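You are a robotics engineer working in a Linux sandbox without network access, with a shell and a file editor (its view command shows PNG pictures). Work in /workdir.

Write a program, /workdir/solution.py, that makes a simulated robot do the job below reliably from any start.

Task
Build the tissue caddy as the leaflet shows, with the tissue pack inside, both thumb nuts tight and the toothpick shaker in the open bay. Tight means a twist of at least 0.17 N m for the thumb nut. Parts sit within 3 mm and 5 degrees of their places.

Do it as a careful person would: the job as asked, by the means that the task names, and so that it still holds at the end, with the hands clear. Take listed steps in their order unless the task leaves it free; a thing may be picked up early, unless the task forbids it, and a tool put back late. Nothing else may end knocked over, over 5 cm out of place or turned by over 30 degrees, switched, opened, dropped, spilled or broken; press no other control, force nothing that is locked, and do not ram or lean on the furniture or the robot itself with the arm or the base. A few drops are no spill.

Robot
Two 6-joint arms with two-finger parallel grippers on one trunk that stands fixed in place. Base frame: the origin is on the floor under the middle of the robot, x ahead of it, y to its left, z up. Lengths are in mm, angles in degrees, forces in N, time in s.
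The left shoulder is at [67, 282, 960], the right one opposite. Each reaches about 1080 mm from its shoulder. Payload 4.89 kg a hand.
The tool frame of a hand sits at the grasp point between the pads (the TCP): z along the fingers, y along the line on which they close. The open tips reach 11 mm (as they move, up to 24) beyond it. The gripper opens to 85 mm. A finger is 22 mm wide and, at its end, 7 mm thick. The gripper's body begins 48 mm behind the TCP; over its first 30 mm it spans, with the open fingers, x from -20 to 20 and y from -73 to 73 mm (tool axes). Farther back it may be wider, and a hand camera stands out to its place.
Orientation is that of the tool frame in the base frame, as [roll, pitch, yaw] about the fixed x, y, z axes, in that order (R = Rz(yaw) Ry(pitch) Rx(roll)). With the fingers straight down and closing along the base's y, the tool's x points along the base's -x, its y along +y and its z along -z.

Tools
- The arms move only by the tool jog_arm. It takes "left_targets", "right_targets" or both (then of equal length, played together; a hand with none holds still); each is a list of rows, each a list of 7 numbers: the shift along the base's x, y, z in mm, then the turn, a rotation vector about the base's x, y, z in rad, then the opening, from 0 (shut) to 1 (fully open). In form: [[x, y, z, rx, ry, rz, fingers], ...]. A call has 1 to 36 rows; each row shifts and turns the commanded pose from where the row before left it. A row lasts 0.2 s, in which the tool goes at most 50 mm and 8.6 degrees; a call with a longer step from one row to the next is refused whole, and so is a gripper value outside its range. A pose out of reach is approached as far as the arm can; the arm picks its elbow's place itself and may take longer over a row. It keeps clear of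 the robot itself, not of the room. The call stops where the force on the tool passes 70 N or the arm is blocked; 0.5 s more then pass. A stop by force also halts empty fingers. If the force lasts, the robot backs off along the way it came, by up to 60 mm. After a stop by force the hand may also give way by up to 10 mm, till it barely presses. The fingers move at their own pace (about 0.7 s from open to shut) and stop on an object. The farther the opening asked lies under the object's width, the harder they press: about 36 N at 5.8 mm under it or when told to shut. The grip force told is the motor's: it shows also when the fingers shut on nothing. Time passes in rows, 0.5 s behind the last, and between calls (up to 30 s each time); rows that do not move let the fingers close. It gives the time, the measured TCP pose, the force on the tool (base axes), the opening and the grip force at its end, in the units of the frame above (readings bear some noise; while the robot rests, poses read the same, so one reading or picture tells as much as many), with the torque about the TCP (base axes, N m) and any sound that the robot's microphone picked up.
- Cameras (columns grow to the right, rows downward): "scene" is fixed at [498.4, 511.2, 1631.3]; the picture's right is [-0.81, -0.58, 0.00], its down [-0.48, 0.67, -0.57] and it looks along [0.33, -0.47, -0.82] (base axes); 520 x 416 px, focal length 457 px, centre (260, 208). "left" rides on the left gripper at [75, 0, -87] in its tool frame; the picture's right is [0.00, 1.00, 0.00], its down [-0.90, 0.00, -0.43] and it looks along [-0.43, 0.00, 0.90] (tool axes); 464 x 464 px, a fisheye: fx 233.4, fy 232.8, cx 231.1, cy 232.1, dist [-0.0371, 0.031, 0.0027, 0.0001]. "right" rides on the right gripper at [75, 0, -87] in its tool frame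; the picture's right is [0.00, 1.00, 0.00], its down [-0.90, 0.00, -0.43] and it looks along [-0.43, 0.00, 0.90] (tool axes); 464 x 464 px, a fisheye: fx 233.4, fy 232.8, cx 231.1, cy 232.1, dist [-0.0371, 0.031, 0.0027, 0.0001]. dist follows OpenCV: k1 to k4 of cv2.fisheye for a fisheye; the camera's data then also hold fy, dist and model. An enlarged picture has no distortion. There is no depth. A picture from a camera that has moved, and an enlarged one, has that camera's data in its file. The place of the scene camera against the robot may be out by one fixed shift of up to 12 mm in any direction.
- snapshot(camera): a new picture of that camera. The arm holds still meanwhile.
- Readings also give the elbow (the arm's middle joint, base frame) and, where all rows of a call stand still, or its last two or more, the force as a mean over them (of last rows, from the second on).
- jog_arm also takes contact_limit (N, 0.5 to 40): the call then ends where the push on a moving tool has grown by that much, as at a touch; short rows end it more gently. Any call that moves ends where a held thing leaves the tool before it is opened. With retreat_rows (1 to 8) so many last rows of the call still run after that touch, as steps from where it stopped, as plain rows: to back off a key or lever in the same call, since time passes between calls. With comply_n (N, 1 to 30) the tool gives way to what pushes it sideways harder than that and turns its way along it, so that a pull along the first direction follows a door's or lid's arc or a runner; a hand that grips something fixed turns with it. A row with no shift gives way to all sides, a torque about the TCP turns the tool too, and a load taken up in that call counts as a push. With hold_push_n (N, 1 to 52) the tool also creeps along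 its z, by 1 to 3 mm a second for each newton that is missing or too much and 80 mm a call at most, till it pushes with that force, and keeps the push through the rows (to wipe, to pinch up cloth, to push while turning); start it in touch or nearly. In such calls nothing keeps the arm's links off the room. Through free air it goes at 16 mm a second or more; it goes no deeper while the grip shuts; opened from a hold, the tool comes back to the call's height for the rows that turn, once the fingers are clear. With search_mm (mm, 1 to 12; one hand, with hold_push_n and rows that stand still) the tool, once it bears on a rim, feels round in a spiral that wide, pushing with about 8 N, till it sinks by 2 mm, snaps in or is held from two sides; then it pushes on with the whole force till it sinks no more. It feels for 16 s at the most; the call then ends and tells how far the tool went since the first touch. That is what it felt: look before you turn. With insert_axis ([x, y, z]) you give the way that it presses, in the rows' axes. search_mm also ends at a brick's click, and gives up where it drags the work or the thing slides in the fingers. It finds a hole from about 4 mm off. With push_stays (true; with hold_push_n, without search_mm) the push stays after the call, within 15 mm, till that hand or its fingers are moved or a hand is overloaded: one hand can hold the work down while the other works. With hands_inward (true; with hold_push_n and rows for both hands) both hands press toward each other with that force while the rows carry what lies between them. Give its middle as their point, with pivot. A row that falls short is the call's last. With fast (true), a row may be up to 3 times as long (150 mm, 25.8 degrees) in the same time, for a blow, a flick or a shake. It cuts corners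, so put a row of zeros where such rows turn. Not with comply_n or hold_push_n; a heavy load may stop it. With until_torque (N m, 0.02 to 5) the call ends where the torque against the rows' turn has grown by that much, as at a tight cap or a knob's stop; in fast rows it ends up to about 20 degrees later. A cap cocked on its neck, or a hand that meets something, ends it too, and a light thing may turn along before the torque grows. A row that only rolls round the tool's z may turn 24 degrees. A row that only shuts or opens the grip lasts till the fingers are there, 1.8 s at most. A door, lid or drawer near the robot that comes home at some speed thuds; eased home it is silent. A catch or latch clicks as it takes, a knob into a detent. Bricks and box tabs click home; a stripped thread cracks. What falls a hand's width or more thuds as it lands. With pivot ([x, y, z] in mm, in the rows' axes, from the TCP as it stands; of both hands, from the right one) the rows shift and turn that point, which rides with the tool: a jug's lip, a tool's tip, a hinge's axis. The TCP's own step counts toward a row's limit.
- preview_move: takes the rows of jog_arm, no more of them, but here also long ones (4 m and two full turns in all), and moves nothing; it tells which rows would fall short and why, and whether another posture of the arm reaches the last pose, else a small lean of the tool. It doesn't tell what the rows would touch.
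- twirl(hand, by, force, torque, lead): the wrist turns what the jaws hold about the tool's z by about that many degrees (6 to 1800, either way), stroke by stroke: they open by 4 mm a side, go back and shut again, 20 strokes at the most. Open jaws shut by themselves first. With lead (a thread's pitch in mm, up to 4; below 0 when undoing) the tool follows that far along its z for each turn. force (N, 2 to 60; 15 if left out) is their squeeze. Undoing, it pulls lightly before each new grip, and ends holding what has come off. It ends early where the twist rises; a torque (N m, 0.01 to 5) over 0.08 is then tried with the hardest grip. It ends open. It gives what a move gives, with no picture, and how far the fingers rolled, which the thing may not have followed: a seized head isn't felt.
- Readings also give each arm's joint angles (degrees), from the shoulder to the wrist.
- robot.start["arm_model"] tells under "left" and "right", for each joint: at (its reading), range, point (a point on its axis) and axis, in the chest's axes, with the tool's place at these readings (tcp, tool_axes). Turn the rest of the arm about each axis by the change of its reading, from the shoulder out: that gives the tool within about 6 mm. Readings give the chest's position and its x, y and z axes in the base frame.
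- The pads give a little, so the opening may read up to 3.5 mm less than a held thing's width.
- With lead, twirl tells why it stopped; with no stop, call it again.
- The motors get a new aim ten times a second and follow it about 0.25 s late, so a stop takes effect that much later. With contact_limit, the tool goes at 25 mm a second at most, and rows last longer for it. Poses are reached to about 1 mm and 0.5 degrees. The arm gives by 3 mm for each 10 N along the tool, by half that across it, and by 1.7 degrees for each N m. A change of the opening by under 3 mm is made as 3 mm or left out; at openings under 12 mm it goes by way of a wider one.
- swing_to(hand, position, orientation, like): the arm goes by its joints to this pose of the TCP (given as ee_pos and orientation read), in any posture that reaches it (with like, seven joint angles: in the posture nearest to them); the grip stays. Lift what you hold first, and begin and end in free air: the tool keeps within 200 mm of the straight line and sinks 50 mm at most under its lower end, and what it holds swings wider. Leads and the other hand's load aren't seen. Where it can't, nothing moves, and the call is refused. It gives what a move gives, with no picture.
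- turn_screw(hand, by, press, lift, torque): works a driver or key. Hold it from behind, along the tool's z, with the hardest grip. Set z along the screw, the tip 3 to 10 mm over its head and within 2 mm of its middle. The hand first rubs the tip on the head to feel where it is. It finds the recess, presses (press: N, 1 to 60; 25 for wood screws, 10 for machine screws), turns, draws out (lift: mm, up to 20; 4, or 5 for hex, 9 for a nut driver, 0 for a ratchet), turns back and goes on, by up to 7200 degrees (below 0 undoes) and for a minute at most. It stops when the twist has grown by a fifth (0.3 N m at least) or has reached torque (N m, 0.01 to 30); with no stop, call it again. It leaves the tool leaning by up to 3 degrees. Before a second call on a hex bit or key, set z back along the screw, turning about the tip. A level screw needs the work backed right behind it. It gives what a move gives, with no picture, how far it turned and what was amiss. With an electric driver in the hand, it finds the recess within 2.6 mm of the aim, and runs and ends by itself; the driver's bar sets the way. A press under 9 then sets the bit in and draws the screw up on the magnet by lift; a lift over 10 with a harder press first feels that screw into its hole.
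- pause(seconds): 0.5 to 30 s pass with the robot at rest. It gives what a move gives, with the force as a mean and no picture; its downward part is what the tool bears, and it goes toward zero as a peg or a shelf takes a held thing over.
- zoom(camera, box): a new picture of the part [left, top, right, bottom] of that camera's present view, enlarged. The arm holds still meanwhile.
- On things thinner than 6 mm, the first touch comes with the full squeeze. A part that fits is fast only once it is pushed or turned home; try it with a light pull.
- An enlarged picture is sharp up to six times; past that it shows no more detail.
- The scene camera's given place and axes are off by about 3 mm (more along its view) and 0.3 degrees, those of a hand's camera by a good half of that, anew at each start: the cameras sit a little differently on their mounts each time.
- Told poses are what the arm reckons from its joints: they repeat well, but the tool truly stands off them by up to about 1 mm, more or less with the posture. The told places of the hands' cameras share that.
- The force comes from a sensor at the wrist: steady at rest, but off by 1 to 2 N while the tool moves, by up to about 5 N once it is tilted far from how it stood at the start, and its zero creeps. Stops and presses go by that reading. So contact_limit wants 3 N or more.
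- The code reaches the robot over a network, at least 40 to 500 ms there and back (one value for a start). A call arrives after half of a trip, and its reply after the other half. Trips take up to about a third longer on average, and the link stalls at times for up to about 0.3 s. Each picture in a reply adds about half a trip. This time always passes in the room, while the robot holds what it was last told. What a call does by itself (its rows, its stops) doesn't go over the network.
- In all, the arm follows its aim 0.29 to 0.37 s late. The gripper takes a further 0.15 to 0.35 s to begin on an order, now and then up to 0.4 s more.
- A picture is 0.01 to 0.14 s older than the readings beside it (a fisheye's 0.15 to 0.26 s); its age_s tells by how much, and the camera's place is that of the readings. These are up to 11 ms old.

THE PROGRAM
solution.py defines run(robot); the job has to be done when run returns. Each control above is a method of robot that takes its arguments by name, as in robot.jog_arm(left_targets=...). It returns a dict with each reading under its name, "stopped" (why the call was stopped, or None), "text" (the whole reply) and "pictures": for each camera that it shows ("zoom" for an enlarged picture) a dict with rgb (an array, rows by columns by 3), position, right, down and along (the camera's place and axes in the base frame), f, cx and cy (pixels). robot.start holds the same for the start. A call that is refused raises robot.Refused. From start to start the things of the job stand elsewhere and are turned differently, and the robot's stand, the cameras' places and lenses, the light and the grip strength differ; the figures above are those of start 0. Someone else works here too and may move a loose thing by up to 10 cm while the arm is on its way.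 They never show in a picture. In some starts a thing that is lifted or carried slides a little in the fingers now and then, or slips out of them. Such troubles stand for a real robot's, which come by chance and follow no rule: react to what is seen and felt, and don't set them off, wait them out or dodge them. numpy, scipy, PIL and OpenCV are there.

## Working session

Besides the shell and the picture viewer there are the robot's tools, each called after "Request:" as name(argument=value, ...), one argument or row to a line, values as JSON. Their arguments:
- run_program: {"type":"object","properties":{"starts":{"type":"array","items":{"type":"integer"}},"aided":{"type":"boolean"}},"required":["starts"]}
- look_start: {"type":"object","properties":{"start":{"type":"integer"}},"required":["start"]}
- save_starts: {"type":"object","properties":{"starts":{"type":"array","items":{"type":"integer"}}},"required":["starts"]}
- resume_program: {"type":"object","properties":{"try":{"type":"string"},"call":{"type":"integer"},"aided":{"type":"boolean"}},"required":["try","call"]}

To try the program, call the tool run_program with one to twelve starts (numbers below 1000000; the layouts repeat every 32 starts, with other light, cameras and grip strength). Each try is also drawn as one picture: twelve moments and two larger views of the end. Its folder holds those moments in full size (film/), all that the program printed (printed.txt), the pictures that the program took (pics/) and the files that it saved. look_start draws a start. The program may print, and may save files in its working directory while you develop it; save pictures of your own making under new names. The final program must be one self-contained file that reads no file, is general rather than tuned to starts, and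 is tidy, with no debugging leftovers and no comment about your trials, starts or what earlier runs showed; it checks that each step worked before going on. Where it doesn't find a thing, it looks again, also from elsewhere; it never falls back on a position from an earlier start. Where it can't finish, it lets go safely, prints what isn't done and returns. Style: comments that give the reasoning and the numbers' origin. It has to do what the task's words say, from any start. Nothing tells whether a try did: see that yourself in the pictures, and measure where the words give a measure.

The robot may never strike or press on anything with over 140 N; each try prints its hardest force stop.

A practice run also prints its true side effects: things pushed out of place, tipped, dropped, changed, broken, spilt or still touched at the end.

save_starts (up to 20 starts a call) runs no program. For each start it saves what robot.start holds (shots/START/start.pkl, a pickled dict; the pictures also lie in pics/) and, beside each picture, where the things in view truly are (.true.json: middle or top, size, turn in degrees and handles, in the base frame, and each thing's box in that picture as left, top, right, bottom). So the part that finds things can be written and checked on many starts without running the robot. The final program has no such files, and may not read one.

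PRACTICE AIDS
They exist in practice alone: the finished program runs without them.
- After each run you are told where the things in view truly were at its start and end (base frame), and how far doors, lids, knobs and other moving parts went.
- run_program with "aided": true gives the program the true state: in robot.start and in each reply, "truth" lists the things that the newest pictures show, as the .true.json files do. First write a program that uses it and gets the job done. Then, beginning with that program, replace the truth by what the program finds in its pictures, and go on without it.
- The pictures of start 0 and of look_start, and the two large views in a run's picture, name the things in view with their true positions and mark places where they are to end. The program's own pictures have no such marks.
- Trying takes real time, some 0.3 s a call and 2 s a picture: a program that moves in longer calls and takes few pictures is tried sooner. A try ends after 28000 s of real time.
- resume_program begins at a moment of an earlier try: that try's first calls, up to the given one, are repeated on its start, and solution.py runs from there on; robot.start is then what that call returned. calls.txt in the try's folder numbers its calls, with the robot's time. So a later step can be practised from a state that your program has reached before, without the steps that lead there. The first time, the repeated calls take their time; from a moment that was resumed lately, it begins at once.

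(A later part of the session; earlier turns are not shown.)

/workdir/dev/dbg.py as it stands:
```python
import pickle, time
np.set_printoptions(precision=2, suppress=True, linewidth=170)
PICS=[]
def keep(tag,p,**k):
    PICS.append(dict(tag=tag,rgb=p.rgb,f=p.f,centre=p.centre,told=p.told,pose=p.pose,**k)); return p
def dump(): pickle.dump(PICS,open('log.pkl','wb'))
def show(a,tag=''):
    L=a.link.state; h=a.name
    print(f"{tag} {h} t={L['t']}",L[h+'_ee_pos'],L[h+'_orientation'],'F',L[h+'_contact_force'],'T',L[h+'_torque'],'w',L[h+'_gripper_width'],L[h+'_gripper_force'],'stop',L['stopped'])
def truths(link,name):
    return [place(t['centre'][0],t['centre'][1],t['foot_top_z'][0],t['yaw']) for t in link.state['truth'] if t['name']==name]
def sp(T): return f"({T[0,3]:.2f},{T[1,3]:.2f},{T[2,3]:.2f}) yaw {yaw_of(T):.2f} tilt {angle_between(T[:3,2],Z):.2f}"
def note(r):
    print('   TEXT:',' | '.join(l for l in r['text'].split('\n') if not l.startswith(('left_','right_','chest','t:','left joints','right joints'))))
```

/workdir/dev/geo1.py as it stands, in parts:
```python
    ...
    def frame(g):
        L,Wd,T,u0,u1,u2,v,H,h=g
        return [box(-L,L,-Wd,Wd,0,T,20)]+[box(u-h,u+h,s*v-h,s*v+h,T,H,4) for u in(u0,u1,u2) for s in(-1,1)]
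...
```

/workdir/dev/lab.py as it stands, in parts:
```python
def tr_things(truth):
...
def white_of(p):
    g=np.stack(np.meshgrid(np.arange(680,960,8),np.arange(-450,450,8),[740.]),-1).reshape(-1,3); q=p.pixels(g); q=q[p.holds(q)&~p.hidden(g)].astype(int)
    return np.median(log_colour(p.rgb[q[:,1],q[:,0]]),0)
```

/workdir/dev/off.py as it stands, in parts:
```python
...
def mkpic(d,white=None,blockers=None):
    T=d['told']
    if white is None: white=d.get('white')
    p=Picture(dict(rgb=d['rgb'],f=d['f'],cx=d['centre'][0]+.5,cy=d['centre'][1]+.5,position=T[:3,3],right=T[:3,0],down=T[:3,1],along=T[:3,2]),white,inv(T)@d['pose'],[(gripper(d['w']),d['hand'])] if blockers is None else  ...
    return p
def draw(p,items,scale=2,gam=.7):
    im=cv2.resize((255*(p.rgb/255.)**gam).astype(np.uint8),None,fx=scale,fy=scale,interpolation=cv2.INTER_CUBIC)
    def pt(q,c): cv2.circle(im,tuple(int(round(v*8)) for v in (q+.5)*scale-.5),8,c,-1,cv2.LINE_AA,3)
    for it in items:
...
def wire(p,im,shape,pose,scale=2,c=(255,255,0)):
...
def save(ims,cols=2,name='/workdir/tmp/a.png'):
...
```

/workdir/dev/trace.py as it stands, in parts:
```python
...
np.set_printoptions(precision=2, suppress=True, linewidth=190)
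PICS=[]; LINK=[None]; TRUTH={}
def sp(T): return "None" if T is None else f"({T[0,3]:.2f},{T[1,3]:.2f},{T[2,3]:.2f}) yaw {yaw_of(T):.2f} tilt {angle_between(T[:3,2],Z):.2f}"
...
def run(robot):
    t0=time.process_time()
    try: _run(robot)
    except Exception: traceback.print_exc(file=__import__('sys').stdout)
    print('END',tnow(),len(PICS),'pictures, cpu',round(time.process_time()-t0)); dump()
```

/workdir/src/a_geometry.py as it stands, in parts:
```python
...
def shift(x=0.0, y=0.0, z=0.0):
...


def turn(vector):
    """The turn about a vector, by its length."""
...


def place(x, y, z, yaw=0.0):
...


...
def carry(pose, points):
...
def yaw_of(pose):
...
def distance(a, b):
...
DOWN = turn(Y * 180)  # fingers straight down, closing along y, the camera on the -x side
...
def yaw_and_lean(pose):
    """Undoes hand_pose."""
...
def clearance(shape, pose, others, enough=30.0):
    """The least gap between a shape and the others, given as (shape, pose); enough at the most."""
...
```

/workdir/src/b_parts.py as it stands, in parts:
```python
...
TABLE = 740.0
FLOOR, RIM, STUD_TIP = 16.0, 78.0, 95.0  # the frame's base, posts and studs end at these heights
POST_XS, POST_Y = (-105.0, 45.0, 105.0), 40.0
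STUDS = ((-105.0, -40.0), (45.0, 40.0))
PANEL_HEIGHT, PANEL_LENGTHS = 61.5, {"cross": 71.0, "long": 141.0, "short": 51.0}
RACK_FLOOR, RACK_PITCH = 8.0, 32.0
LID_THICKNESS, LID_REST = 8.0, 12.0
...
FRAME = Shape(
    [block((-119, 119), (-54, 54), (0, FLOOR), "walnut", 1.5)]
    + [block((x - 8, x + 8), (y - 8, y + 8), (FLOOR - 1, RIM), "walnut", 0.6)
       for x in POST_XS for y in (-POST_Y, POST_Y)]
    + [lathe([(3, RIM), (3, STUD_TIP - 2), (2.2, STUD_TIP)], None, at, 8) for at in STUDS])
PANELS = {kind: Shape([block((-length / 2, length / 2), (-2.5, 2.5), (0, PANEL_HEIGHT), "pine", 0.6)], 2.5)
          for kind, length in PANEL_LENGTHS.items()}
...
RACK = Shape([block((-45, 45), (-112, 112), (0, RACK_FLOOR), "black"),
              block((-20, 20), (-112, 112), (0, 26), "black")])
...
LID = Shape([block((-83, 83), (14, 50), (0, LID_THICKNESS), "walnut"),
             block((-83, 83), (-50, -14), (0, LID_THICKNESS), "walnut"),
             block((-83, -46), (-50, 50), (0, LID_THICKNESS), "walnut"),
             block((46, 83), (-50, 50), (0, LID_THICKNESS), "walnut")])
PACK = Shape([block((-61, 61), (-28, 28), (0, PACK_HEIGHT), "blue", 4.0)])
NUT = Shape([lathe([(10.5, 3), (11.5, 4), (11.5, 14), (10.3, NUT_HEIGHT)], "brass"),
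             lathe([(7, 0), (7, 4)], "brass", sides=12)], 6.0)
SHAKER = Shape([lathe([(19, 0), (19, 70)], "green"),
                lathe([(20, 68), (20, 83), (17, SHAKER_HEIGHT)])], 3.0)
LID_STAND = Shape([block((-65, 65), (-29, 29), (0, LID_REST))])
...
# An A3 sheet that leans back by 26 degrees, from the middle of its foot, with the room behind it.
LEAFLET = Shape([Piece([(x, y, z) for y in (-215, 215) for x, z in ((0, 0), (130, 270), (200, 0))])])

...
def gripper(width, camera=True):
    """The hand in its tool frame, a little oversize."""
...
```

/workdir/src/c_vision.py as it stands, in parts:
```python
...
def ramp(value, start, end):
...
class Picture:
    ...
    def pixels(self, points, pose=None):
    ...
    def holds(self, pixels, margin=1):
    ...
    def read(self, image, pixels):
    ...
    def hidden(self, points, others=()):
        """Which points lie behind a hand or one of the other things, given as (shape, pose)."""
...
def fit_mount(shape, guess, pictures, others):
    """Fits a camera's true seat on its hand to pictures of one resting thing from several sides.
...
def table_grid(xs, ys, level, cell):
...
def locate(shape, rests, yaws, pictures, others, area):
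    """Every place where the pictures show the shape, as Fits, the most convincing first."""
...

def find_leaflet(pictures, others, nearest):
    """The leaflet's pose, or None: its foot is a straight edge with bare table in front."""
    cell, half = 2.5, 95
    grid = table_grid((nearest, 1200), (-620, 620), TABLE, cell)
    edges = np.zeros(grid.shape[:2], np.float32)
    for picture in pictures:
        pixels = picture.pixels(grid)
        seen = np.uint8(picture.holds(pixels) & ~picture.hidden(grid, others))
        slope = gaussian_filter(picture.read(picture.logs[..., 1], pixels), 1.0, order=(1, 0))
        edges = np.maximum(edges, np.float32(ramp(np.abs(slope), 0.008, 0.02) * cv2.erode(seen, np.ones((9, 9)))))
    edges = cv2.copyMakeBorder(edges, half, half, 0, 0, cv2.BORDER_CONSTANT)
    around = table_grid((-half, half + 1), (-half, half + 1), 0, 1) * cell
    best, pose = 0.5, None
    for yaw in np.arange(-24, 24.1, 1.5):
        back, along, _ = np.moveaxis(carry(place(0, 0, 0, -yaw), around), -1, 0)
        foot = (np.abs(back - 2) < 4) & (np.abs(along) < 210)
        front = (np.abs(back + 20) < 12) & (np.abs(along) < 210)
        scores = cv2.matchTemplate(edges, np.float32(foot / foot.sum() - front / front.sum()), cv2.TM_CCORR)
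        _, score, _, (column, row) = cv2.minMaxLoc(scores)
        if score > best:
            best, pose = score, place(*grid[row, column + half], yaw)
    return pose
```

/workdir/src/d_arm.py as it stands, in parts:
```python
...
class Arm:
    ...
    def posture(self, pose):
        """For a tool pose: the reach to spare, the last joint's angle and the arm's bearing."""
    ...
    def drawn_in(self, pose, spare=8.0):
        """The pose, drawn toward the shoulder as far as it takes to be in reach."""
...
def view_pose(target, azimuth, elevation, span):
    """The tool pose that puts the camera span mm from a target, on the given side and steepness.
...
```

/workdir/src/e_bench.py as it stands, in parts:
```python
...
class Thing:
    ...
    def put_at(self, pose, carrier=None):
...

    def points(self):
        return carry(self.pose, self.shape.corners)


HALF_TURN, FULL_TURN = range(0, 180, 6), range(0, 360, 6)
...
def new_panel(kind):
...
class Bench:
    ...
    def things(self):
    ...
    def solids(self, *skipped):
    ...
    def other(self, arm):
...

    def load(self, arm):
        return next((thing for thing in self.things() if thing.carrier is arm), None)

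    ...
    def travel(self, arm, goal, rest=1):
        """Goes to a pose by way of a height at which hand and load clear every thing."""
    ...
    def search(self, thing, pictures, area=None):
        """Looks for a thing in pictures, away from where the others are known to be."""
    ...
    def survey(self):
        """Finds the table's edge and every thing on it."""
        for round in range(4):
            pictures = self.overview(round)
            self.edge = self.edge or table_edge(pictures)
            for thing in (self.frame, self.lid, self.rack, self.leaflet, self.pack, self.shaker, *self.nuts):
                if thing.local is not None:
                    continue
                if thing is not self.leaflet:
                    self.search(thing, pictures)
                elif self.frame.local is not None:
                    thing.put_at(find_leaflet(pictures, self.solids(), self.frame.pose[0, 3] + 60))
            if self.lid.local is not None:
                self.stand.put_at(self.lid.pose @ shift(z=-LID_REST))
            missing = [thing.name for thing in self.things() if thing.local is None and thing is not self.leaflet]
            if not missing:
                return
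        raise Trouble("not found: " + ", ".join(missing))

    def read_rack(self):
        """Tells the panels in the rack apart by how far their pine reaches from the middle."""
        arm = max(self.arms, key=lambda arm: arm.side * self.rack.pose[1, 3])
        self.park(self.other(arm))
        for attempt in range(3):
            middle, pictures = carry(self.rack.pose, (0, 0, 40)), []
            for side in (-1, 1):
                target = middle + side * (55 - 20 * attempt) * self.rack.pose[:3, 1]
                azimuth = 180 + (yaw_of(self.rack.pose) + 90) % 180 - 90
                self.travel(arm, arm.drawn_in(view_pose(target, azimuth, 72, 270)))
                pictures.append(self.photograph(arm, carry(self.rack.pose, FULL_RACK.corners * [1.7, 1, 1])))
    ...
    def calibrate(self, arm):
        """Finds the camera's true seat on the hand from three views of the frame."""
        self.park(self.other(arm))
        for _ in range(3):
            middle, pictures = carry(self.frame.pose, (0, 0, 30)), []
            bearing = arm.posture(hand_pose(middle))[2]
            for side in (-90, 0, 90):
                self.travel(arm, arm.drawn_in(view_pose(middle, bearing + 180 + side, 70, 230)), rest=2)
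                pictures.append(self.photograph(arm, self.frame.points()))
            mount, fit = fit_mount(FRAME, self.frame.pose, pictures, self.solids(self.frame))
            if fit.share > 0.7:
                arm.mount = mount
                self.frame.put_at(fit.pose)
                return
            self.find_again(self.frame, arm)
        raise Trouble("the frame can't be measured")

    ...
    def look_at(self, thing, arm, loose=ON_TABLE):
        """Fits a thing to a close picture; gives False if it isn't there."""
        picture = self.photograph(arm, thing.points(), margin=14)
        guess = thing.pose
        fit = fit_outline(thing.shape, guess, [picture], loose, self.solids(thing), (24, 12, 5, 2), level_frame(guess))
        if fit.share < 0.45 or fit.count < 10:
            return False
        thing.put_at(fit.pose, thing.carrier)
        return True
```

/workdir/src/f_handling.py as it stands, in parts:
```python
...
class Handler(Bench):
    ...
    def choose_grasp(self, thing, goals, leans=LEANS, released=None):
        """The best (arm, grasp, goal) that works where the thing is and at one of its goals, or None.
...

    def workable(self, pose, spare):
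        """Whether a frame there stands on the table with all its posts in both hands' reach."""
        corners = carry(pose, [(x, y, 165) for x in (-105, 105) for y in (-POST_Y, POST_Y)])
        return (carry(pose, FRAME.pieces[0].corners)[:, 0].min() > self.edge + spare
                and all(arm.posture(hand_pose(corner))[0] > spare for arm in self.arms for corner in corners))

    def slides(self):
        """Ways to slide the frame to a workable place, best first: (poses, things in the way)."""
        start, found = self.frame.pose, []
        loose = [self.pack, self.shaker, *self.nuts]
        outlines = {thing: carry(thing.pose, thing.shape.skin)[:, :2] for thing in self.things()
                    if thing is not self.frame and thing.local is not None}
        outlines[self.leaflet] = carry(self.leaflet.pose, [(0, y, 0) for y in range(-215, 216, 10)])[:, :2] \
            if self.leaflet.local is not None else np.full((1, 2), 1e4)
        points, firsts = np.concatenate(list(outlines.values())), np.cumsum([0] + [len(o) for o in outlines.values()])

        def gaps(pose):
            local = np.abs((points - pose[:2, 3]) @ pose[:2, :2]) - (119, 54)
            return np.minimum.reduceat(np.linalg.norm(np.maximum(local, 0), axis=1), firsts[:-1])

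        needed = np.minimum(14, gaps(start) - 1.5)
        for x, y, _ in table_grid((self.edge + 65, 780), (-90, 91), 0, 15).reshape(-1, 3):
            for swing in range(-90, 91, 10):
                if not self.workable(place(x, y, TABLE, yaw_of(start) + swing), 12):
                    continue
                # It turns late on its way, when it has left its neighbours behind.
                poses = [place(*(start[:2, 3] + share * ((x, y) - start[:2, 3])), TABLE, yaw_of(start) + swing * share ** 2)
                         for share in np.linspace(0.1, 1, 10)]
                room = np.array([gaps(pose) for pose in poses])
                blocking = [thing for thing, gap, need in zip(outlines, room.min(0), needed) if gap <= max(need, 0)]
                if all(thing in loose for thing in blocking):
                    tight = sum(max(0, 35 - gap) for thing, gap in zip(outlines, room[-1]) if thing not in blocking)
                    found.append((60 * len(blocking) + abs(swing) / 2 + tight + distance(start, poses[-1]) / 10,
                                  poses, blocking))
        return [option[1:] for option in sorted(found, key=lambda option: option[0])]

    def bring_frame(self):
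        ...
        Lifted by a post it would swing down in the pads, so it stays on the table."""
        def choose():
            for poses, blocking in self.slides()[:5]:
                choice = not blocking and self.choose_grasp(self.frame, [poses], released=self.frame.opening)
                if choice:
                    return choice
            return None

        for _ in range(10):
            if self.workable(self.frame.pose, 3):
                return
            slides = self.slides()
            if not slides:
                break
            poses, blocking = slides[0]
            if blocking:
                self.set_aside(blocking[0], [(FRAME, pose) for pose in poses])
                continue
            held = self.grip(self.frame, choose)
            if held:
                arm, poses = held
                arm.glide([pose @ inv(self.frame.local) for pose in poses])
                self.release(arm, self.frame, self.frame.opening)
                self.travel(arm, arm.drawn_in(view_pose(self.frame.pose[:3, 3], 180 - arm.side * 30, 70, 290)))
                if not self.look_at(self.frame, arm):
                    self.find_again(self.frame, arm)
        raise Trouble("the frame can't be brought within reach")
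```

Request:
run_program(
  starts=[0,2,8],
)

```text
start 0: the program ran to its end; ended at 50 s after 24 calls; force stops 0; side effects: none; picture: runs/015_start0/film.png
truly, at the start (base frame, mm): caddy frame middle [848.0, 42.0, 787.0], turned -98.0 degrees; cross panel middle [905.0, 253.0, 779.0], turned 13.0 degrees; cross panel middle [884.0, 346.0, 779.0], turned 13.0 degrees; cross panel middle [870.0, 409.0, 779.0], turned 13.0 degrees; long panel middle [863.0, 440.0, 779.0], turned 13.0 degrees; long panel middle [891.0, 315.0, 779.0], turned 13.0 degrees; short panel middle [898.0, 284.0, 779.0], turned 13.0 degrees; short panel middle [877.0, 378.0, 779.0], turned 13.0 degrees; tissue pack middle [686.0, -110.0, 765.0], turned -141.0 degrees; slotted lid middle [875.0, -266.0, 756.0], turned -62.0 degrees; toothpick shaker middle [1000.0, 28.0, 783.0], turned 18.0 degrees; thumb nut middle [711.0, 244.0, 747.0], turned -73.0 degrees; thumb nut middle [946.0, -32.0, 747.0], turned -94.0 degrees
truly, at the end (base frame, mm): caddy frame middle [848.0, 42.0, 787.0], turned -98.0 degrees; cross panel middle [905.0, 253.0, 779.0], turned 13.0 degrees; cross panel middle [884.0, 346.0, 779.0], turned 13.0 degrees; cross panel middle [870.0, 409.0, 779.0], turned 13.0 degrees; long panel middle [863.0, 440.0, 779.0], turned 13.0 degrees; long panel middle [891.0, 315.0, 779.0], turned 13.0 degrees; short panel middle [898.0, 284.0, 779.0], turned 13.0 degrees; short panel middle [877.0, 378.0, 779.0], turned 13.0 degrees; tissue pack middle [686.0, -110.0, 765.0], turned -141.0 degrees; slotted lid middle [875.0, -266.0, 756.0], turned -62.0 degrees; toothpick shaker middle [1000.0, 28.0, 783.0], turned 18.0 degrees; thumb nut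 middle [711.0, 244.0, 747.0], turned -73.0 degrees; thumb nut middle [946.0, -32.0, 747.0], turned -94.0 degrees; lid rest middle [875.0, -266.0, 746.0], turned -62.0 degrees; panel stand middle [884.0, 346.0, 753.0], turned -77.0 degrees
[0 0s] survey 
      locate walnut274 p[0, 1] ['849,42,741,-99 s0.87 0.97', '849,42,741,-99 s0.86 0.97', '849,42,741,81 s0.82 0.86']
      locate walnut194 p[0, 1] ['875,-265,754,118 s0.88 0.89', '875,-265,754,118 s0.70 0.89', '1114,-131,752,95 s0.28 0.63']
      locate black251 p[0, 1] ['886,348,741,12 s0.72 0.77', '890,331,740,12 s0.61 0.46']
      locate blue131 p[0, 1] ['686,-110,741,39 s0.51 0.88', '686,-110,741,39 s0.42 0.88']
      locate green103 p[0, 1] []
      locate brass36 p[0, 1] ['712,244,740,12 s0.66 1.00', '947,-32,740,-13 s0.31 1.00']
      locate brass36 p[0, 1] ['947,-32,740,-13 s0.31 1.00']
      locate green103 p[2, 3] []
      locate brass36 p[2, 3] ['947,-30,740,-2 s0.27 1.00']
      locate green103 p[4, 5] []
      locate brass36 p[4, 5] []
      locate green103 p[6, 7] []
      locate brass36 p[6, 7] ['947,-31,740,4 s0.37 1.00']
Traceback (most recent call last):
  File "solution.py", line 1201, in run
    try: _run(robot)
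         ~~~~^^^^^^^
  File "solution.py", line 1138, in run
    b=Handler(robot); b.survey()
                      ~~~~~~~~^^
  File "solution.py", line 1185, in g
    r=f(self,*a,**k)
  File "solution.py", line 864, in survey
    raise Trouble("not found: " + ", ".join(missing))
<run_path>.Trouble: not found: shaker, thumb nut
END [24 50s] 8 pictures, cpu 3

start 2: the program ran to its end; ended at 128 s after 59 calls; force stops 0; side effects: none; picture: runs/015_start2/film.png
truly, at the start (base frame, mm): caddy frame middle [840.0, -125.0, 787.0], turned 2.0 degrees; cross panel middle [866.0, 124.0, 779.0], turned 5.0 degrees; cross panel middle [857.0, 219.0, 779.0], turned 5.0 degrees; cross panel middle [851.0, 283.0, 779.0], turned 5.0 degrees; long panel middle [848.0, 315.0, 779.0], turned 5.0 degrees; long panel middle [860.0, 187.0, 779.0], turned 5.0 degrees; short panel middle [863.0, 156.0, 779.0], turned 5.0 degrees; short panel middle [854.0, 251.0, 779.0], turned 5.0 degrees; tissue pack middle [717.0, -331.0, 765.0], turned 147.0 degrees; slotted lid middle [850.0, -369.0, 756.0], turned -90.0 degrees; toothpick shaker middle [669.0, 266.0, 783.0], turned 66.0 degrees; thumb nut middle [685.0, -93.0, 747.0], turned 150.0 degrees; thumb nut middle [679.0, -149.0, 747.0], turned -26.0 degrees; lid rest middle [850.0, -369.0, 746.0], turned -90.0 degrees; panel stand middle [857.0, 219.0, 753.0], turned -85.0 degrees
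truly, at the end (base frame, mm): caddy frame middle [736.0, -46.0, 787.0], turned 42.0 degrees; cross panel middle [866.0, 124.0, 779.0], turned 5.0 degrees; cross panel middle [857.0, 219.0, 779.0], turned 5.0 degrees; cross panel middle [851.0, 283.0, 779.0], turned 5.0 degrees; long panel middle [848.0, 315.0, 779.0], turned 5.0 degrees; long panel middle [860.0, 187.0, 779.0], turned 5.0 degrees; short panel middle [863.0, 156.0, 779.0], turned 5.0 degrees; short panel middle [854.0, 251.0, 779.0], turned 5.0 degrees; tissue pack middle [717.0, -331.0, 765.0], turned 147.0 degrees; slotted lid middle [850.0, -369.0, 756.0], turned -90.0 degrees; toothpick shaker middle [669.0, 266.0, 783.0], turned 66.0 degrees; thumb nut middle [633.0, 41.0, 747.0], turned 150.0 degrees; thumb nut middle [633.0, -220.0, 747.0], turned -26.0 degrees; panel stand middle [857.0, 219.0, 753.0], turned -85.0 degrees; leaflet middle [1106.0, 19.0, 873.0], turned -94.0 degrees; lid rest middle [850.0, -369.0, 746.0], turned -90.0 degrees
 767.1] [179.9, -0.3, -173.3] F [0.4, -0.8, 0.8] T [0.07, 0.05, 0.01] w 22.6 32.1
    [25 52s] jog_arm >> stopped in row 4 (right hand): the force on the tool changed by as much as was asked; the commanded pose now lies on the row's line, as far along as the tool got
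  [25 52s] lower right 14.0 -> 12.5 right [632.9, -219.5, 767.0] [179.9, -0.3, -173.3] F [-0.1, 0.0, 0.9] T [0.0, 0.0, 0.03] w 22.6 31.8
  [26 53s] opening 38.0 right [632.9, -219.5, 767.0] [179.9, -0.3, -173.3] F [0.0, -0.1, 0.6] T [0.01, 0.02, 0.02] w 38.5 0.0
[27 55s] set_aside thumb nut 
[27 55s] grip thumb nut 
   grasp thumb nut  right [686.47 -93.89 767.17] (29.426900225124363, array([ 0.,  0., -0.])) goal (632.50,40.00,740.00) yaw 14.43 tilt 0.00
      fit brass36 p[7] 0.61 n17 d [ -2.19   0.24  -0.1   -0.    -0.   -28.87]
  [32 65s] opening 0.0 right [683.8, -94.4, 766.8] [179.7, 0.0, -150.9] F [0.0, 0.2, 0.8] T [0.01, 0.0, 0.01] w 22.6 31.8
    [34 71s] jog_arm >> stopped in row 4 (right hand): the force on the tool changed by as much as was asked; the commanded pose now lies on the row's line, as far along as the tool got
  [34 71s] lower right 14.0 -> 12.0 right [632.1, 40.2, 766.5] [179.7, 0.0, -150.9] F [-0.4, -0.2, 0.7] T [0.03, -0.05, 0.03] w 22.6 31.7
  [35 73s] opening 38.0 right [632.1, 40.2, 766.5] [179.7, 0.0, -150.9] F [-0.5, -0.1, 0.2] T [0.02, -0.05, 0.03] w 38.5 0.1
[36 74s] grip frame 
   grasp frame  right [ 889.09 -165.45  815.65] (2.351758193444343, array([ 0.02, -0.03,  0.  ])) goal (736.00,-45.00,740.00) yaw 42.35 tilt 0.00
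      fit walnut274 p[8] 0.97 n238 d [-1.8   0.92 -2.35 -0.1  -0.09 -0.15]
  [41 85s] opening 0.0 right [886.4, -164.4, 812.8] [-179.8, -0.3, -177.9] F [-0.2, 1.1, 0.6] T [0.03, 0.01, -0.03] w 15.9 31.4
  [42 91s] glide right [796.6, -44.5, 815.8] [-179.9, -0.3, -137.6] F [0.5, 0.5, -1.6] T [0.0, -0.04, -0.05] w 15.9 31.8
  [43 92s] opening 36.0 right [795.6, -44.9, 815.7] [-179.9, -0.3, -137.6] F [0.2, -0.1, 0.5] T [0.01, 0.03, -0.01] w 35.5 0.0
      fit walnut274 p[9] 0.93 n191 d [-0.75 -1.49 -1.96 -0.05 -0.05 -0.15]
[46 96s] calibrate right
      fit walnut274 p[10, 11, 12] 0.93 n714 d [-0.01 -0.03 -0.01 -0.04  0.07 -0.01]
   mount [ 0.3   0.32 -0.6   0.32  0.05 -0.01] (735.95,-46.82,738.30) yaw 42.39 tilt 0.18
[52 109s] calibrate left
      fit walnut274 p[13, 14, 15] 0.95 n728 d [-0.   -0.01 -0.01 -0.02  0.01 -0.  ]
   mount [ 1.89 -0.18 -1.28  0.13  0.06 -0.  ] (737.08,-45.88,738.27) yaw 42.37 tilt 0.24
END [59 127s] 16 pictures, cpu 7

start 8: the program ran to its end; ended at 20 s after 11 calls; force stops 0; side effects: none; picture: runs/015_start8/film.png
truly, at the start (base frame, mm): caddy frame middle [978.0, -121.0, 787.0], turned -98.0 degrees; cross panel middle [736.0, 73.0, 779.0], turned -10.0 degrees; cross panel middle [751.0, 168.0, 779.0], turned -10.0 degrees; cross panel middle [762.0, 231.0, 779.0], turned -10.0 degrees; long panel middle [767.0, 263.0, 779.0], turned -10.0 degrees; long panel middle [746.0, 137.0, 779.0], turned -10.0 degrees; short panel middle [741.0, 105.0, 779.0], turned -10.0 degrees; short panel middle [757.0, 200.0, 779.0], turned -10.0 degrees; tissue pack middle [816.0, -324.0, 765.0], turned -71.0 degrees; slotted lid middle [951.0, -363.0, 756.0], turned -102.0 degrees; toothpick shaker middle [791.0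, -63.0, 783.0], turned 62.0 degrees; thumb nut middle [856.0, 100.0, 747.0], turned -171.0 degrees; thumb nut middle [755.0, -426.0, 747.0], turned -66.0 degrees; panel stand middle [751.0, 168.0, 753.0], turned -100.0 degrees
truly, at the end (base frame, mm): caddy frame middle [978.0, -121.0, 787.0], turned -98.0 degrees; cross panel middle [736.0, 73.0, 779.0], turned -10.0 degrees; cross panel middle [751.0, 168.0, 779.0], turned -10.0 degrees; cross panel middle [762.0, 231.0, 779.0], turned -10.0 degrees; long panel middle [767.0, 263.0, 779.0], turned -10.0 degrees; long panel middle [746.0, 137.0, 779.0], turned -10.0 degrees; short panel middle [741.0, 105.0, 779.0], turned -10.0 degrees; short panel middle [757.0, 200.0, 779.0], turned -10.0 degrees; tissue pack middle [816.0, -324.0, 765.0], turned -71.0 degrees; slotted lid middle [951.0, -363.0, 756.0], turned -102.0 degrees; toothpick shaker middle [791.0, -63.0, 783.0], turned 62.0 degrees; thumb nut middle [856.0, 100.0, 747.0], turned -171.0 degrees; thumb nut middle [755.0, -426.0, 747.0], turned -66.0 degrees; panel stand middle [751.0, 168.0, 753.0], turned -100.0 degrees
[0 0s] survey 
      locate walnut274 p[0, 1] ['977,-123,739,-98 s0.81 0.91', '977,-123,739,-98 s0.71 0.91', '977,-123,739,82 s0.79 0.79']
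      locate walnut194 p[0, 1] ['951,-365,752,77 s0.87 0.90', '951,-365,752,77 s0.37 0.90']
      locate black251 p[0, 1] ['749,168,739,-9 s0.70 0.45']
      locate blue131 p[0, 1] ['816,-327,740,110 s0.61 0.95']
      locate green103 p[0, 1] ['790,-66,740,12 s0.94 0.72', '790,-66,740,12 s0.90 0.72']
      locate brass36 p[0, 1] ['755,-428,740,-4 s0.63 0.96', '856,99,739,-9 s0.59 0.98', '856,99,740,-9 s0.54 0.97']
      locate brass36 p[0, 1] ['856,99,739,-9 s0.59 0.98', '856,99,740,-9 s0.54 0.97']
frame (977.21,-122.92,739.04) yaw -97.87 tilt 0.02
rack (749.30,167.83,739.37) yaw -9.48 tilt 0.01
lid (951.10,-365.07,751.53) yaw 77.37 tilt 0.03
tissue pack (816.15,-326.55,739.97) yaw 110.40 tilt 0.01
shaker (790.08,-65.74,739.81) yaw 11.79 tilt 0.00
thumb nut (754.56,-427.89,740.01) yaw -4.43 tilt 0.00
thumb nut (855.70,98.66,739.46) yaw -9.36 tilt 0.00
leaflet (1074.71,-92.50,740.00) yaw 1.50 tilt 0.00
lid's stand (951.10,-365.07,739.53) yaw 77.37 tilt 0.03
[6 9s] read_rack 
      fit black251 p[2, 3] 0.69 n196 d [ 0.64  0.68 -0.49 -0.02  0.02 -0.18]
[('cross', -96), ('short', -64), ('long', -32), ('cross', 0), ('short', 32), ('cross', 64), ('long', 96)]
[11 20s] bring_frame 
Traceback (most recent call last):
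  File "solution.py", line 1201, in run
    try: _run(robot)
         ~~~~^^^^^^^
  File "solution.py", line 1141, in run
    b.bring_frame()
    ~~~~~~~~~~~~~^^
  File "solution.py", line 1185, in g
    r=f(self,*a,**k)
  File "solution.py", line 1134, in bring_frame
    raise Trouble("the frame can't be brought within reach")
<run_path>.Trouble: the frame can't be brought within reach
END [11 20s] 4 pictures, cpu 3
```

```bash
cd /workdir; python3 - <<'E'
s=open('dev/trace.py').read()
s=s.replace("PICS=[];","""_tf=[]
def print(*a,file=None):
    if not _tf: _tf.append(open('trace.txt','w'))
    _tf[0].write(' '.join(map(str,a))+'\\n'); _tf[0].flush()
PICS=[];""")
s=s.replace("traceback.print_exc(file=__import__('sys').stdout)","print(traceback.format_exc()[-900:])")
s=s.replace("t[:330]","t.replace('the force on the tool changed by as much as was asked; the commanded pose now lies on the row\\'s line, as far along as the tool got','TOUCH')[:330]")
open('dev/trace.py','w').write(s)
s=open('dev/off.py').read()
s+='''
def logs(run): return pickle.load(open(glob.glob(f'/workdir/runs/{run}*/log.pkl')[0],'rb'))
SHAPES={'frame':FRAME,'rack':RACK,'lid':LID,'tissue pack':PACK,'shaker':SHAKER,'thumb nut':NUT,'leaflet':LEAFLET,"lid's stand":LID_STAND,**{k+' panel':v for k,v in PANELS.items()}}
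def view(d,scale=1,skip=()):
    p=mkpic(d); th=[(SHAPES[n],T) for n,T in d['things'] if n not in skip]
    return draw(p,[(s,T,[o for o in th if o[1] is not T]) for s,T in th if hasattr(s,'edges')],scale)
'''
s=s.replace("gripper(d['w'])","gripper(d['w'],False)")
open('dev/off.py','w').write(s)
E
cat > tmp/t.py <<'E'
exec(open('/workdir/dev/off.py').read())
L=logs('015_start0'); ims=[]
for i in (0,1,2,3,4,7):
    p=mkpic(L[i]); im=draw(p,[],1); wire(p,im,LEAFLET,dict(L[7]['things'])['leaflet'],1); ims.append(im)
print(sp(dict(L[7]['things'])['leaflet']))
save(ims,3)
E
python3 tmp/t.py
```

```text
(953.57,190.00,740.00) yaw -10.50 tilt 0.00
```

View /workdir/tmp/a.png

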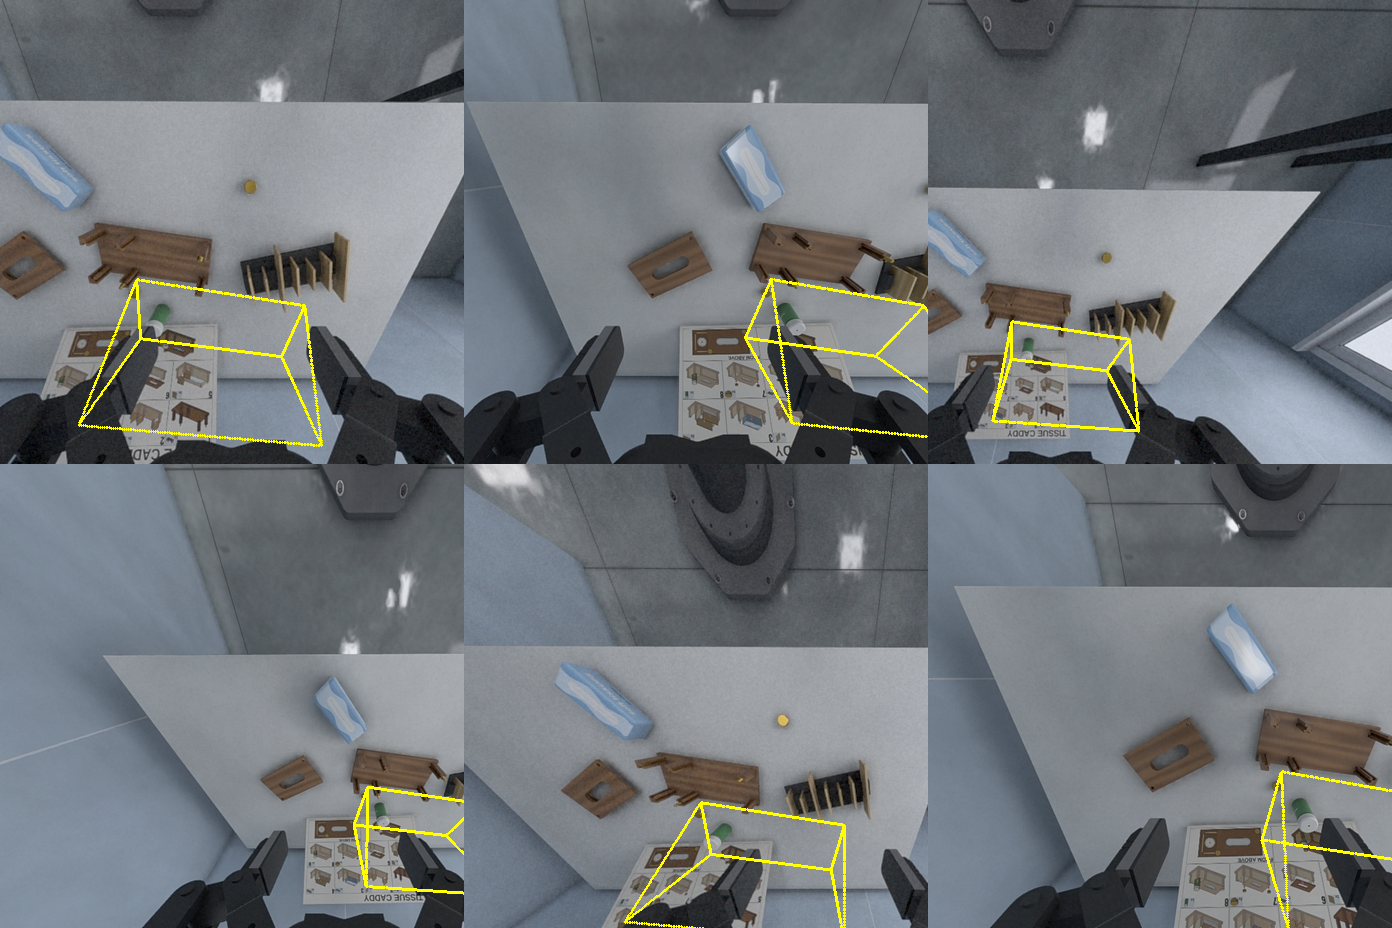

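```bash
cd /workdir; cat > dev/surv.py <<'E'
exec(open('/workdir/dev/off.py').read()); exec(open('/workdir/dev/lab.py').read())
def surveys():
    seen={}
    for f in sorted(glob.glob('/workdir/runs/*/log.pkl')):
        r=f.split('/')[-2]
        if int(r[:3])<14: continue
        seen[r.split('_')[1]]=f
    for s,f in seen.items():
        L=pickle.load(open(f,'rb'))[:2]
        if len(L)<2 or L[0]['hand'][2,3]<1090: continue
        yield s,[mkpic(d,white_of(mkpic(d,np.zeros(3)))) for d in L]
E
cat > tmp/t.py <<'E'
exec(open('/workdir/dev/surv.py').read())
ims=[]
for s,P in surveys():
    g=table_grid((900,1260),(-450,450),740,3)
    for p in P[1:]:
        px=p.pixels(g); rb=gaussian_filter(p.read(p.logs[...,0]-p.logs[...,2],px),1.5); G=p.read(p.logs[...,1],px)
        e=np.hypot(gaussian_filter(G,1,order=(1,0)),gaussian_filter(G,1,order=(0,1)))
        ims+=[np.stack([p.read(p.rgb[...,k],px) for k in range(3)],-1).astype(np.uint8),np.uint8(np.clip(128+rb*800,0,255)),np.uint8(np.clip(e*3000,0,255))]
save(ims,3)
E
python3 tmp/t.py
```

```text
(no output)
```

View /workdir/tmp/a.png

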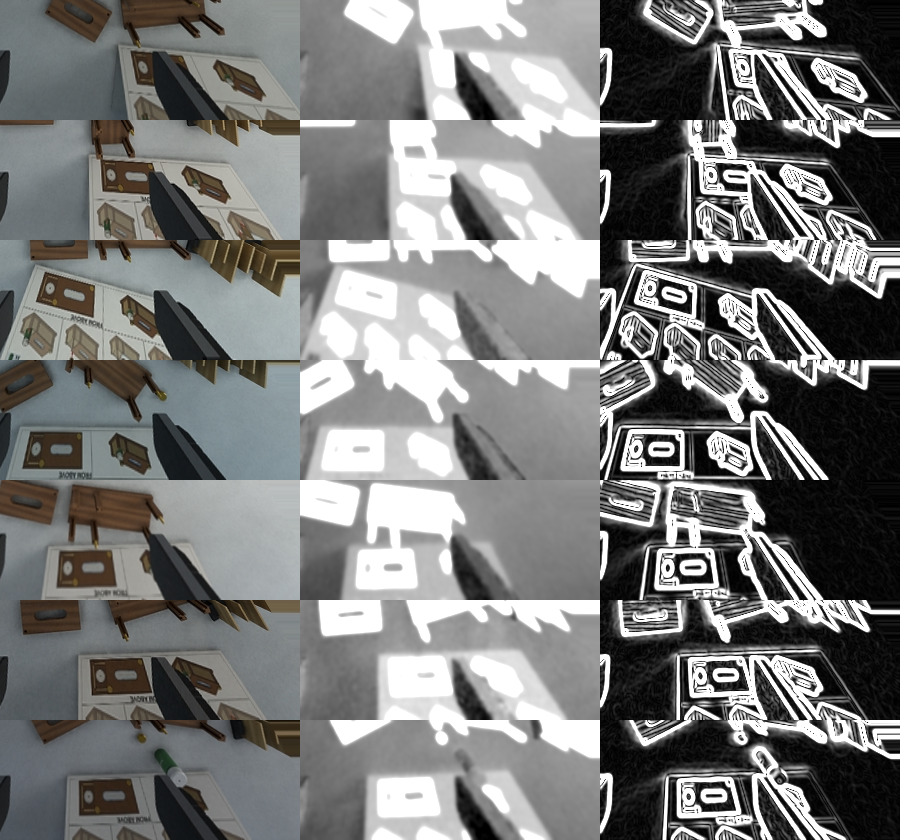

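```bash
cd /workdir; python3 - <<'E'
s=open('src/c_vision.py').read()
a=s.index('def find_leaflet')
s=s[:a]+'''def find_leaflet(pictures, others):
    """The leaflet's pose, or None: it shows as a wide patch that is warmer than the table."""
    cell, half = 4.0, 62
    grid = table_grid((920, 1240), (-640, 640), TABLE, cell)
    votes = np.zeros(grid.shape[:2], np.float32)
    for picture in pictures:
        pixels = picture.pixels(grid)
        warmth = picture.read(gaussian_filter(picture.logs[..., 0] - picture.logs[..., 2], 1), pixels)
        # The paper is 0.11 warmer; in shadow the table is colder and in full light a little warmer.
        votes += (2 * ramp(warmth, 0.04, 0.09) - 1) * (picture.holds(pixels) & ~picture.hidden(grid, others))
    votes = cv2.copyMakeBorder(votes.clip(-1, 1), half, half, 0, 0, cv2.BORDER_CONSTANT)
    around = table_grid((-half, half + 1), (-half, half + 1), 0, 1) * cell
    best, pose = 0.9, None
    for yaw in np.arange(-24, 24.1, 1.5):
        back, along, _ = np.moveaxis(carry(place(0, 0, 0, -yaw), around), -1, 0)
        sheet = (back > 0) & (back < 50) & (np.abs(along) < 210)
        bare = (back > -24) & (back < 50) & (np.abs(along) < 235) & ~sheet
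        scores = cv2.matchTemplate(votes, np.float32(sheet / sheet.sum() - bare / bare.sum()), cv2.TM_CCORR)
        _, score, _, (column, row) = cv2.minMaxLoc(scores)
        if score > best:
            best, pose = score, place(*grid[row, column + half], yaw)
    return pose


'''
open('src/c_vision.py','w').write(s)
s=open('src/e_bench.py').read()
s=s.replace('''                if thing.local is not None:
                    continue
                if thing is not self.leaflet:
                    self.search(thing, pictures)
                elif self.frame.local is not None:
                    thing.put_at(find_leaflet(pictures, self.solids(), self.frame.pose[0, 3] + 60))
''','''                if thing is self.leaflet:  # its drawings of the small parts must not be taken for them
                    thing.put_at(find_leaflet(pictures, self.solids(thing)))
                elif thing.local is None:
                    self.search(thing, pictures)
''')
s=s.replace('''            middle, pictures = carry(self.frame.pose, (0, 0, 30)), []
            bearing''','''            middle, pictures = carry(self.frame.pose, (0, 0, 30)), []
            bearing''')
s=s.replace("mount, fit = fit_mount(FRAME, self.frame.pose, pictures,","mount, fit = fit_mount(FRAME, self.frame.resting(), pictures,")
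s=s.replace('''    def points(self):''','''    def resting(self):
        """Its pose without the small errors in height and tilt that a picture leaves."""
        return place(*self.pose[:2, 3], TABLE + self.rest, yaw_of(self.pose))

    def points(self):''')
s=s.replace("        guess = thing.pose\n","        guess = thing.pose if thing.carrier else thing.resting()\n")
s=s.replace('''            for side in (-90, 0, 90):
                self.travel(arm, arm.drawn_in(view_pose(middle, bearing + 180 + side, 70, 230)), rest=2)''','''            for side, span in ((-90, 210), (0, 210), (0, 380), (90, 210)):
                self.travel(arm, arm.drawn_in(view_pose(middle, bearing + 180 + side, 70, span)), rest=2)''')
open('src/e_bench.py','w').write(s)

s=open('src/b_parts.py').read()
s=s.replace('''RACK_FLOOR, RACK_PITCH''','''PANEL_SEATS = {"cross": [place(x, 0, FLOOR, 90) for x in POST_XS],
               "long": [place(-30, y, FLOOR) for y in (-POST_Y, POST_Y)],
               "short": [place(75, y, FLOOR) for y in (-POST_Y, POST_Y)]}
PACK_SEAT, LID_SEAT, SHAKER_SEAT = shift(-30, 0, FLOOR), shift(-30, 0, RIM), shift(75, 0, FLOOR)
RACK_FLOOR, RACK_PITCH''',1)
open('src/b_parts.py','w').write(s)

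s=open('src/f_handling.py').read()
a=s.index('    def workable'); b=s.index('    def slides')
s=s[:a]+'''    def workable(self, pose, spare):
        """Whether a frame there stands on the table with its seats in reach from straight above.

        The arm on the rack's side must reach those of the panels, and the other one the rest."""
        first = self.nearer_arm(self.rack)
        seats = [(first, seat[:2, 3]) for seats in PANEL_SEATS.values() for seat in seats]
        seats += [(self.other(first), at) for at in (*STUDS, (-30, 0), (75, 0))]
        return (carry(pose, FRAME.pieces[0].corners)[:, 0].min() > self.edge + spare
                and all(arm.posture(shift(*carry(pose, (*at, 165))) @ DOWN)[0] > spare + 6 for arm, at in seats))

'''+s[b:]
s=s.replace("(-90, 91), 0, 15)","(-135, 136), 0, 15)").replace("yaw_of(start) + swing), 12)","yaw_of(start) + swing), 9)")
open('src/f_handling.py','w').write(s)
s=open('src/e_bench.py').read()
s=s.replace("arm = max(self.arms, key=lambda arm: arm.side * self.rack.pose[1, 3])","arm = self.nearer_arm(self.rack)")
s=s.replace('''    def load(self''','''    def nearer_arm(self, thing):
        return max(self.arms, key=lambda arm: arm.side * thing.pose[1, 3])

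    def load(self''')
open('src/e_bench.py','w').write(s)
E
cat > dev/plan.py <<'E'
exec(open('/workdir/dev/off.py').read()); exec(open('/workdir/dev/lab.py').read())
import json
class Fake:
    def __init__(s,n): s.start=pickle.load(open(f'/workdir/shots/{n}/start.pkl','rb'))
def bench(n,cls=None):
    b=(cls or Handler)(Fake(n)); T={}
    for f in glob.glob(f'/workdir/shots/{n}/pics/*.true.json'):
        for t in json.load(open(f))['things']: T[t['name'],tuple(t['centre'])]=t
    th=tr_things(T.values()); nuts=list(b.nuts)
    for name,sh,P in th:
        if name.endswith(' panel'): p=new_panel(name.split()[0]); p.put_at(P); b.panels.append(p)
        elif sh is NUT: nuts.pop().put_at(P)
        elif sh is not RACK: next(t for t in b.things() if t.shape is sh).put_at(P)
    c=sorted([p.pose for p in b.panels],key=lambda P:P[1,3])[3]; b.rack.put_at(shift(z=-8)@c); b.rack.shape=RACK
    b.stand.put_at(b.lid.pose@shift(z=-12))
    b.edge=640 if n in (4,8,1) else 592
    return b
E
cat > tmp/t.py <<'E'
exec(open('/workdir/dev/surv.py').read())
for s,P in surveys():
    F=locate(FRAME,[shift(z=740)],FULL_TURN,P,[],((600,1120),(-570,570)))
    print(s,sp(find_leaflet(P,[(FRAME,F[0].pose)])))
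exec(open('/workdir/dev/plan.py').read())
for n in range(16):
    b=bench(n); t0=time.process_time(); S=b.slides()
    g=S and b.choose_grasp(b.frame,[S[0][0]],released=36)
    print(n,sp(b.frame.pose),len(S),S and (sp(S[0][0][-1]),[t.name for t in S[0][1]]),g and (g[0].name,yaw_and_lean(b.frame.pose@g[1])[1].round()),round(time.process_time()-t0,1))
E
python3 tmp/t.py
```

```text
start15 (1048.00,116.00,740.00) yaw -6.00 tilt 0.00
start2 (1016.00,24.00,740.00) yaw -3.00 tilt 0.00
start3 (1028.00,-148.00,740.00) yaw -13.50 tilt 0.00
start4 (1100.00,-192.00,740.00) yaw 0.00 tilt 0.00
start8 (1096.00,-100.00,740.00) yaw 1.50 tilt 0.00
start9 (1052.00,-8.00,740.00) yaw 3.00 tilt 0.00
start0 (1060.00,-36.00,740.00) yaw 3.00 tilt 0.00
0 (848.00,42.00,740.00) yaw -98.00 tilt 0.00 439 ('(762.00,75.00,740.00) yaw -68.00 tilt 0.00', []) ('left', array([-0., -0.,  0.])) 1.2
1 (879.00,-28.00,740.00) yaw -86.00 tilt 0.00 103 ('(765.00,-15.00,740.00) yaw -106.00 tilt 0.00', ['shaker']) ('right', array([ 0., -0.,  0.])) 0.4
2 (840.00,-125.00,740.00) yaw 2.00 tilt 0.00 405 ('(762.00,45.00,740.00) yaw -58.00 tilt 0.00', ['thumb nut']) ('right', array([ 0., -0.,  0.])) 1.3
3 (861.00,-48.00,740.00) yaw -90.00 tilt 0.00 233 ('(717.00,-45.00,740.00) yaw -90.00 tilt 0.00', ['thumb nut', 'thumb nut']) ('right', array([ 0., -0.,  0.])) 1.2
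4 (910.00,-130.00,740.00) yaw -125.00 tilt 0.00 0 [] [] 0.3
5 (811.00,-102.00,740.00) yaw -175.00 tilt 0.00 73 ('(702.00,-45.00,740.00) yaw 115.00 tilt 0.00', []) ('right', array([ 0.,  0., -0.])) 1.3
6 (880.00,-64.00,740.00) yaw -91.00 tilt 0.00 351 ('(747.00,-30.00,740.00) yaw -101.00 tilt 0.00', ['tissue pack']) ('right', array([-0., -0.,  0.])) 1.1
7 (895.00,-79.00,740.00) yaw 104.00 tilt 0.00 191 ('(762.00,-30.00,740.00) yaw 84.00 tilt 0.00', ['shaker']) ('right', array([ 0.,  0., -0.])) 1.2
8 (978.00,-121.00,740.00) yaw -98.00 tilt 0.00 0 [] [] 0.2
9 (874.00,-11.00,740.00) yaw 107.00 tilt 0.00 326 ('(762.00,-45.00,740.00) yaw 57.00 tilt 0.00', []) ('left', array([ 0., -0.,  0.])) 1.2
10 (915.00,-84.00,740.00) yaw 93.00 tilt 0.00 315 ('(762.00,-15.00,740.00) yaw 93.00 tilt 0.00', ['shaker']) ('right', array([ 0., -0.,  0.])) 1.2
11 (860.00,-37.00,740.00) yaw -104.00 tilt 0.00 291 ('(762.00,-15.00,740.00) yaw -104.00 tilt 0.00', []) ('right', array([-0., -0.,  0.])) 1.2
12 (820.00,-103.00,740.00) yaw -87.00 tilt 0.00 192 ('(672.00,-105.00,740.00) yaw -87.00 tilt 0.00', ['thumb nut']) ('right', array([ 0., -0.,  0.])) 1.2
13 (794.00,-21.00,740.00) yaw 169.00 tilt 0.00 358 ('(732.00,-30.00,740.00) yaw -171.00 tilt 0.00', []) ('right', array([-0., -0.,  0.])) 1.3
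14 (882.00,-8.00,740.00) yaw -85.00 tilt 0.00 250 ('(762.00,-45.00,740.00) yaw -125.00 tilt 0.00', ['shaker']) ('left', array([ 0., -0.,  0.])) 1.1
15 (910.00,27.00,740.00) yaw 97.00 tilt 0.00 297 ('(777.00,45.00,740.00) yaw 107.00 tilt 0.00', ['thumb nut', 'thumb nut']) ('left', array([ 0., -0.,  0.])) 1.1
```

```bash
cd /workdir; python3 - <<'E'
s=open('src/f_handling.py').read()
a=s.index('    def workable'); b=s.index('    def slides')
s=s[:a]+'''    def workable(self, pose, spare, lean=10):
        """Whether a frame there stands on the table with all its seats in reach from above.

        The arm on the rack's side must reach those of the panels, and the other one the rest."""
        if carry(pose, FRAME.pieces[0].corners)[:, 0].min() < self.edge + spare:
            return False
        first = self.nearer_arm(self.rack)
        seats = [(first, seat, lean) for seats in PANEL_SEATS.values() for seat in seats]
        seats += [(self.other(first), seat, lean) for seat in (PACK_SEAT, SHAKER_SEAT)]
        seats += [(self.other(first), shift(*at, FLOOR), 0) for at in STUDS]
        # A hand hovers 150 mm over the frame's floor, and may lean along a seat.
        return all(any(arm.posture(pose @ seat @ shift(z=150) @ DOWN @ turn(Y * angle))[0] > spare + 8
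                       for angle in {0, -lean, lean}) for arm, seat, lean in seats)

'''+s[b:]
s=s.replace('''                    found.append((60 * len(blocking) + abs(swing) / 2 + tight + distance(start, poses[-1]) / 10,
                                  poses, blocking))''','''                    cost = 60 * len(blocking) + 100 * (not self.workable(poses[-1], 9, 0)) + tight
                    found.append((cost + abs(swing) / 2 + distance(start, poses[-1]) / 10, poses, blocking))''')
s=s.replace("(-135, 136), 0, 15)","(-150, 151), 0, 15)")
s=s.replace("if self.workable(self.frame.pose, 3):","if self.workable(self.frame.pose, 3, 10 * slid):").replace("        for _ in range(10):\n            if self.workable","        slid = False\n        for _ in range(10):\n            if self.workable").replace("                arm, poses = held\n","                (arm, poses), slid = held, True\n")
open('src/f_handling.py','w').write(s)
s=open('src/b_parts.py').read()
s=s.replace("((0, 0), (130, 270), (200, 0))","((-8, 0), (122, 270), (200, 0))")
open('src/b_parts.py','w').write(s)
E
cat > tmp/t.py <<'E'
exec(open('/workdir/dev/plan.py').read())
for n in (1,4,8,12):
    b=bench(n); t0=time.process_time(); S=b.slides()
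    g=S and b.choose_grasp(b.frame,[S[0][0]],released=36)
    print(n,sp(b.frame.pose),sp(b.rack.pose),len(S),S and (sp(S[0][0][-1]),[t.name for t in S[0][1]]),g and (g[0].name,yaw_and_lean(b.frame.pose@g[1])[1].round()),round(time.process_time()-t0,1))
    print('  gaps',[(t.name,round(clearance(FRAME,b.frame.pose,[(t.shape,t.pose)]))) for t in (b.lid,b.rack)])
E
python3 tmp/t.py
```

```text
1 (879.00,-28.00,740.00) yaw -86.00 tilt 0.00 (910.00,275.00,740.00) yaw -24.00 tilt 0.00 146 ('(765.00,0.00,740.00) yaw -106.00 tilt 0.00', ['shaker']) ('right', array([ 0., -0.,  0.])) 0.6
  gaps [('lid', 30), ('rack', 30)]
4 (910.00,-130.00,740.00) yaw -125.00 tilt 0.00 (859.00,167.00,740.00) yaw -4.00 tilt 0.00 8 ('(720.00,-90.00,740.00) yaw -95.00 tilt 0.00', ['shaker', 'thumb nut']) ('right', array([-0., -0.,  0.])) 0.5
  gaps [('lid', 30), ('rack', 30)]
8 (978.00,-121.00,740.00) yaw -98.00 tilt 0.00 (751.00,168.00,740.00) yaw -10.00 tilt 0.00 2 ('(720.00,-90.00,740.00) yaw -98.00 tilt 0.00', ['shaker']) ('right', array([-0., -0.,  0.])) 0.4
  gaps [('lid', 30), ('rack', 30)]
12 (820.00,-103.00,740.00) yaw -87.00 tilt 0.00 (838.00,219.00,740.00) yaw -37.00 tilt 0.00 294 ('(672.00,-105.00,740.00) yaw -87.00 tilt 0.00', ['thumb nut']) ('right', array([ 0., -0.,  0.])) 1.9
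  gaps [('lid', 25), ('rack', 30)]
```

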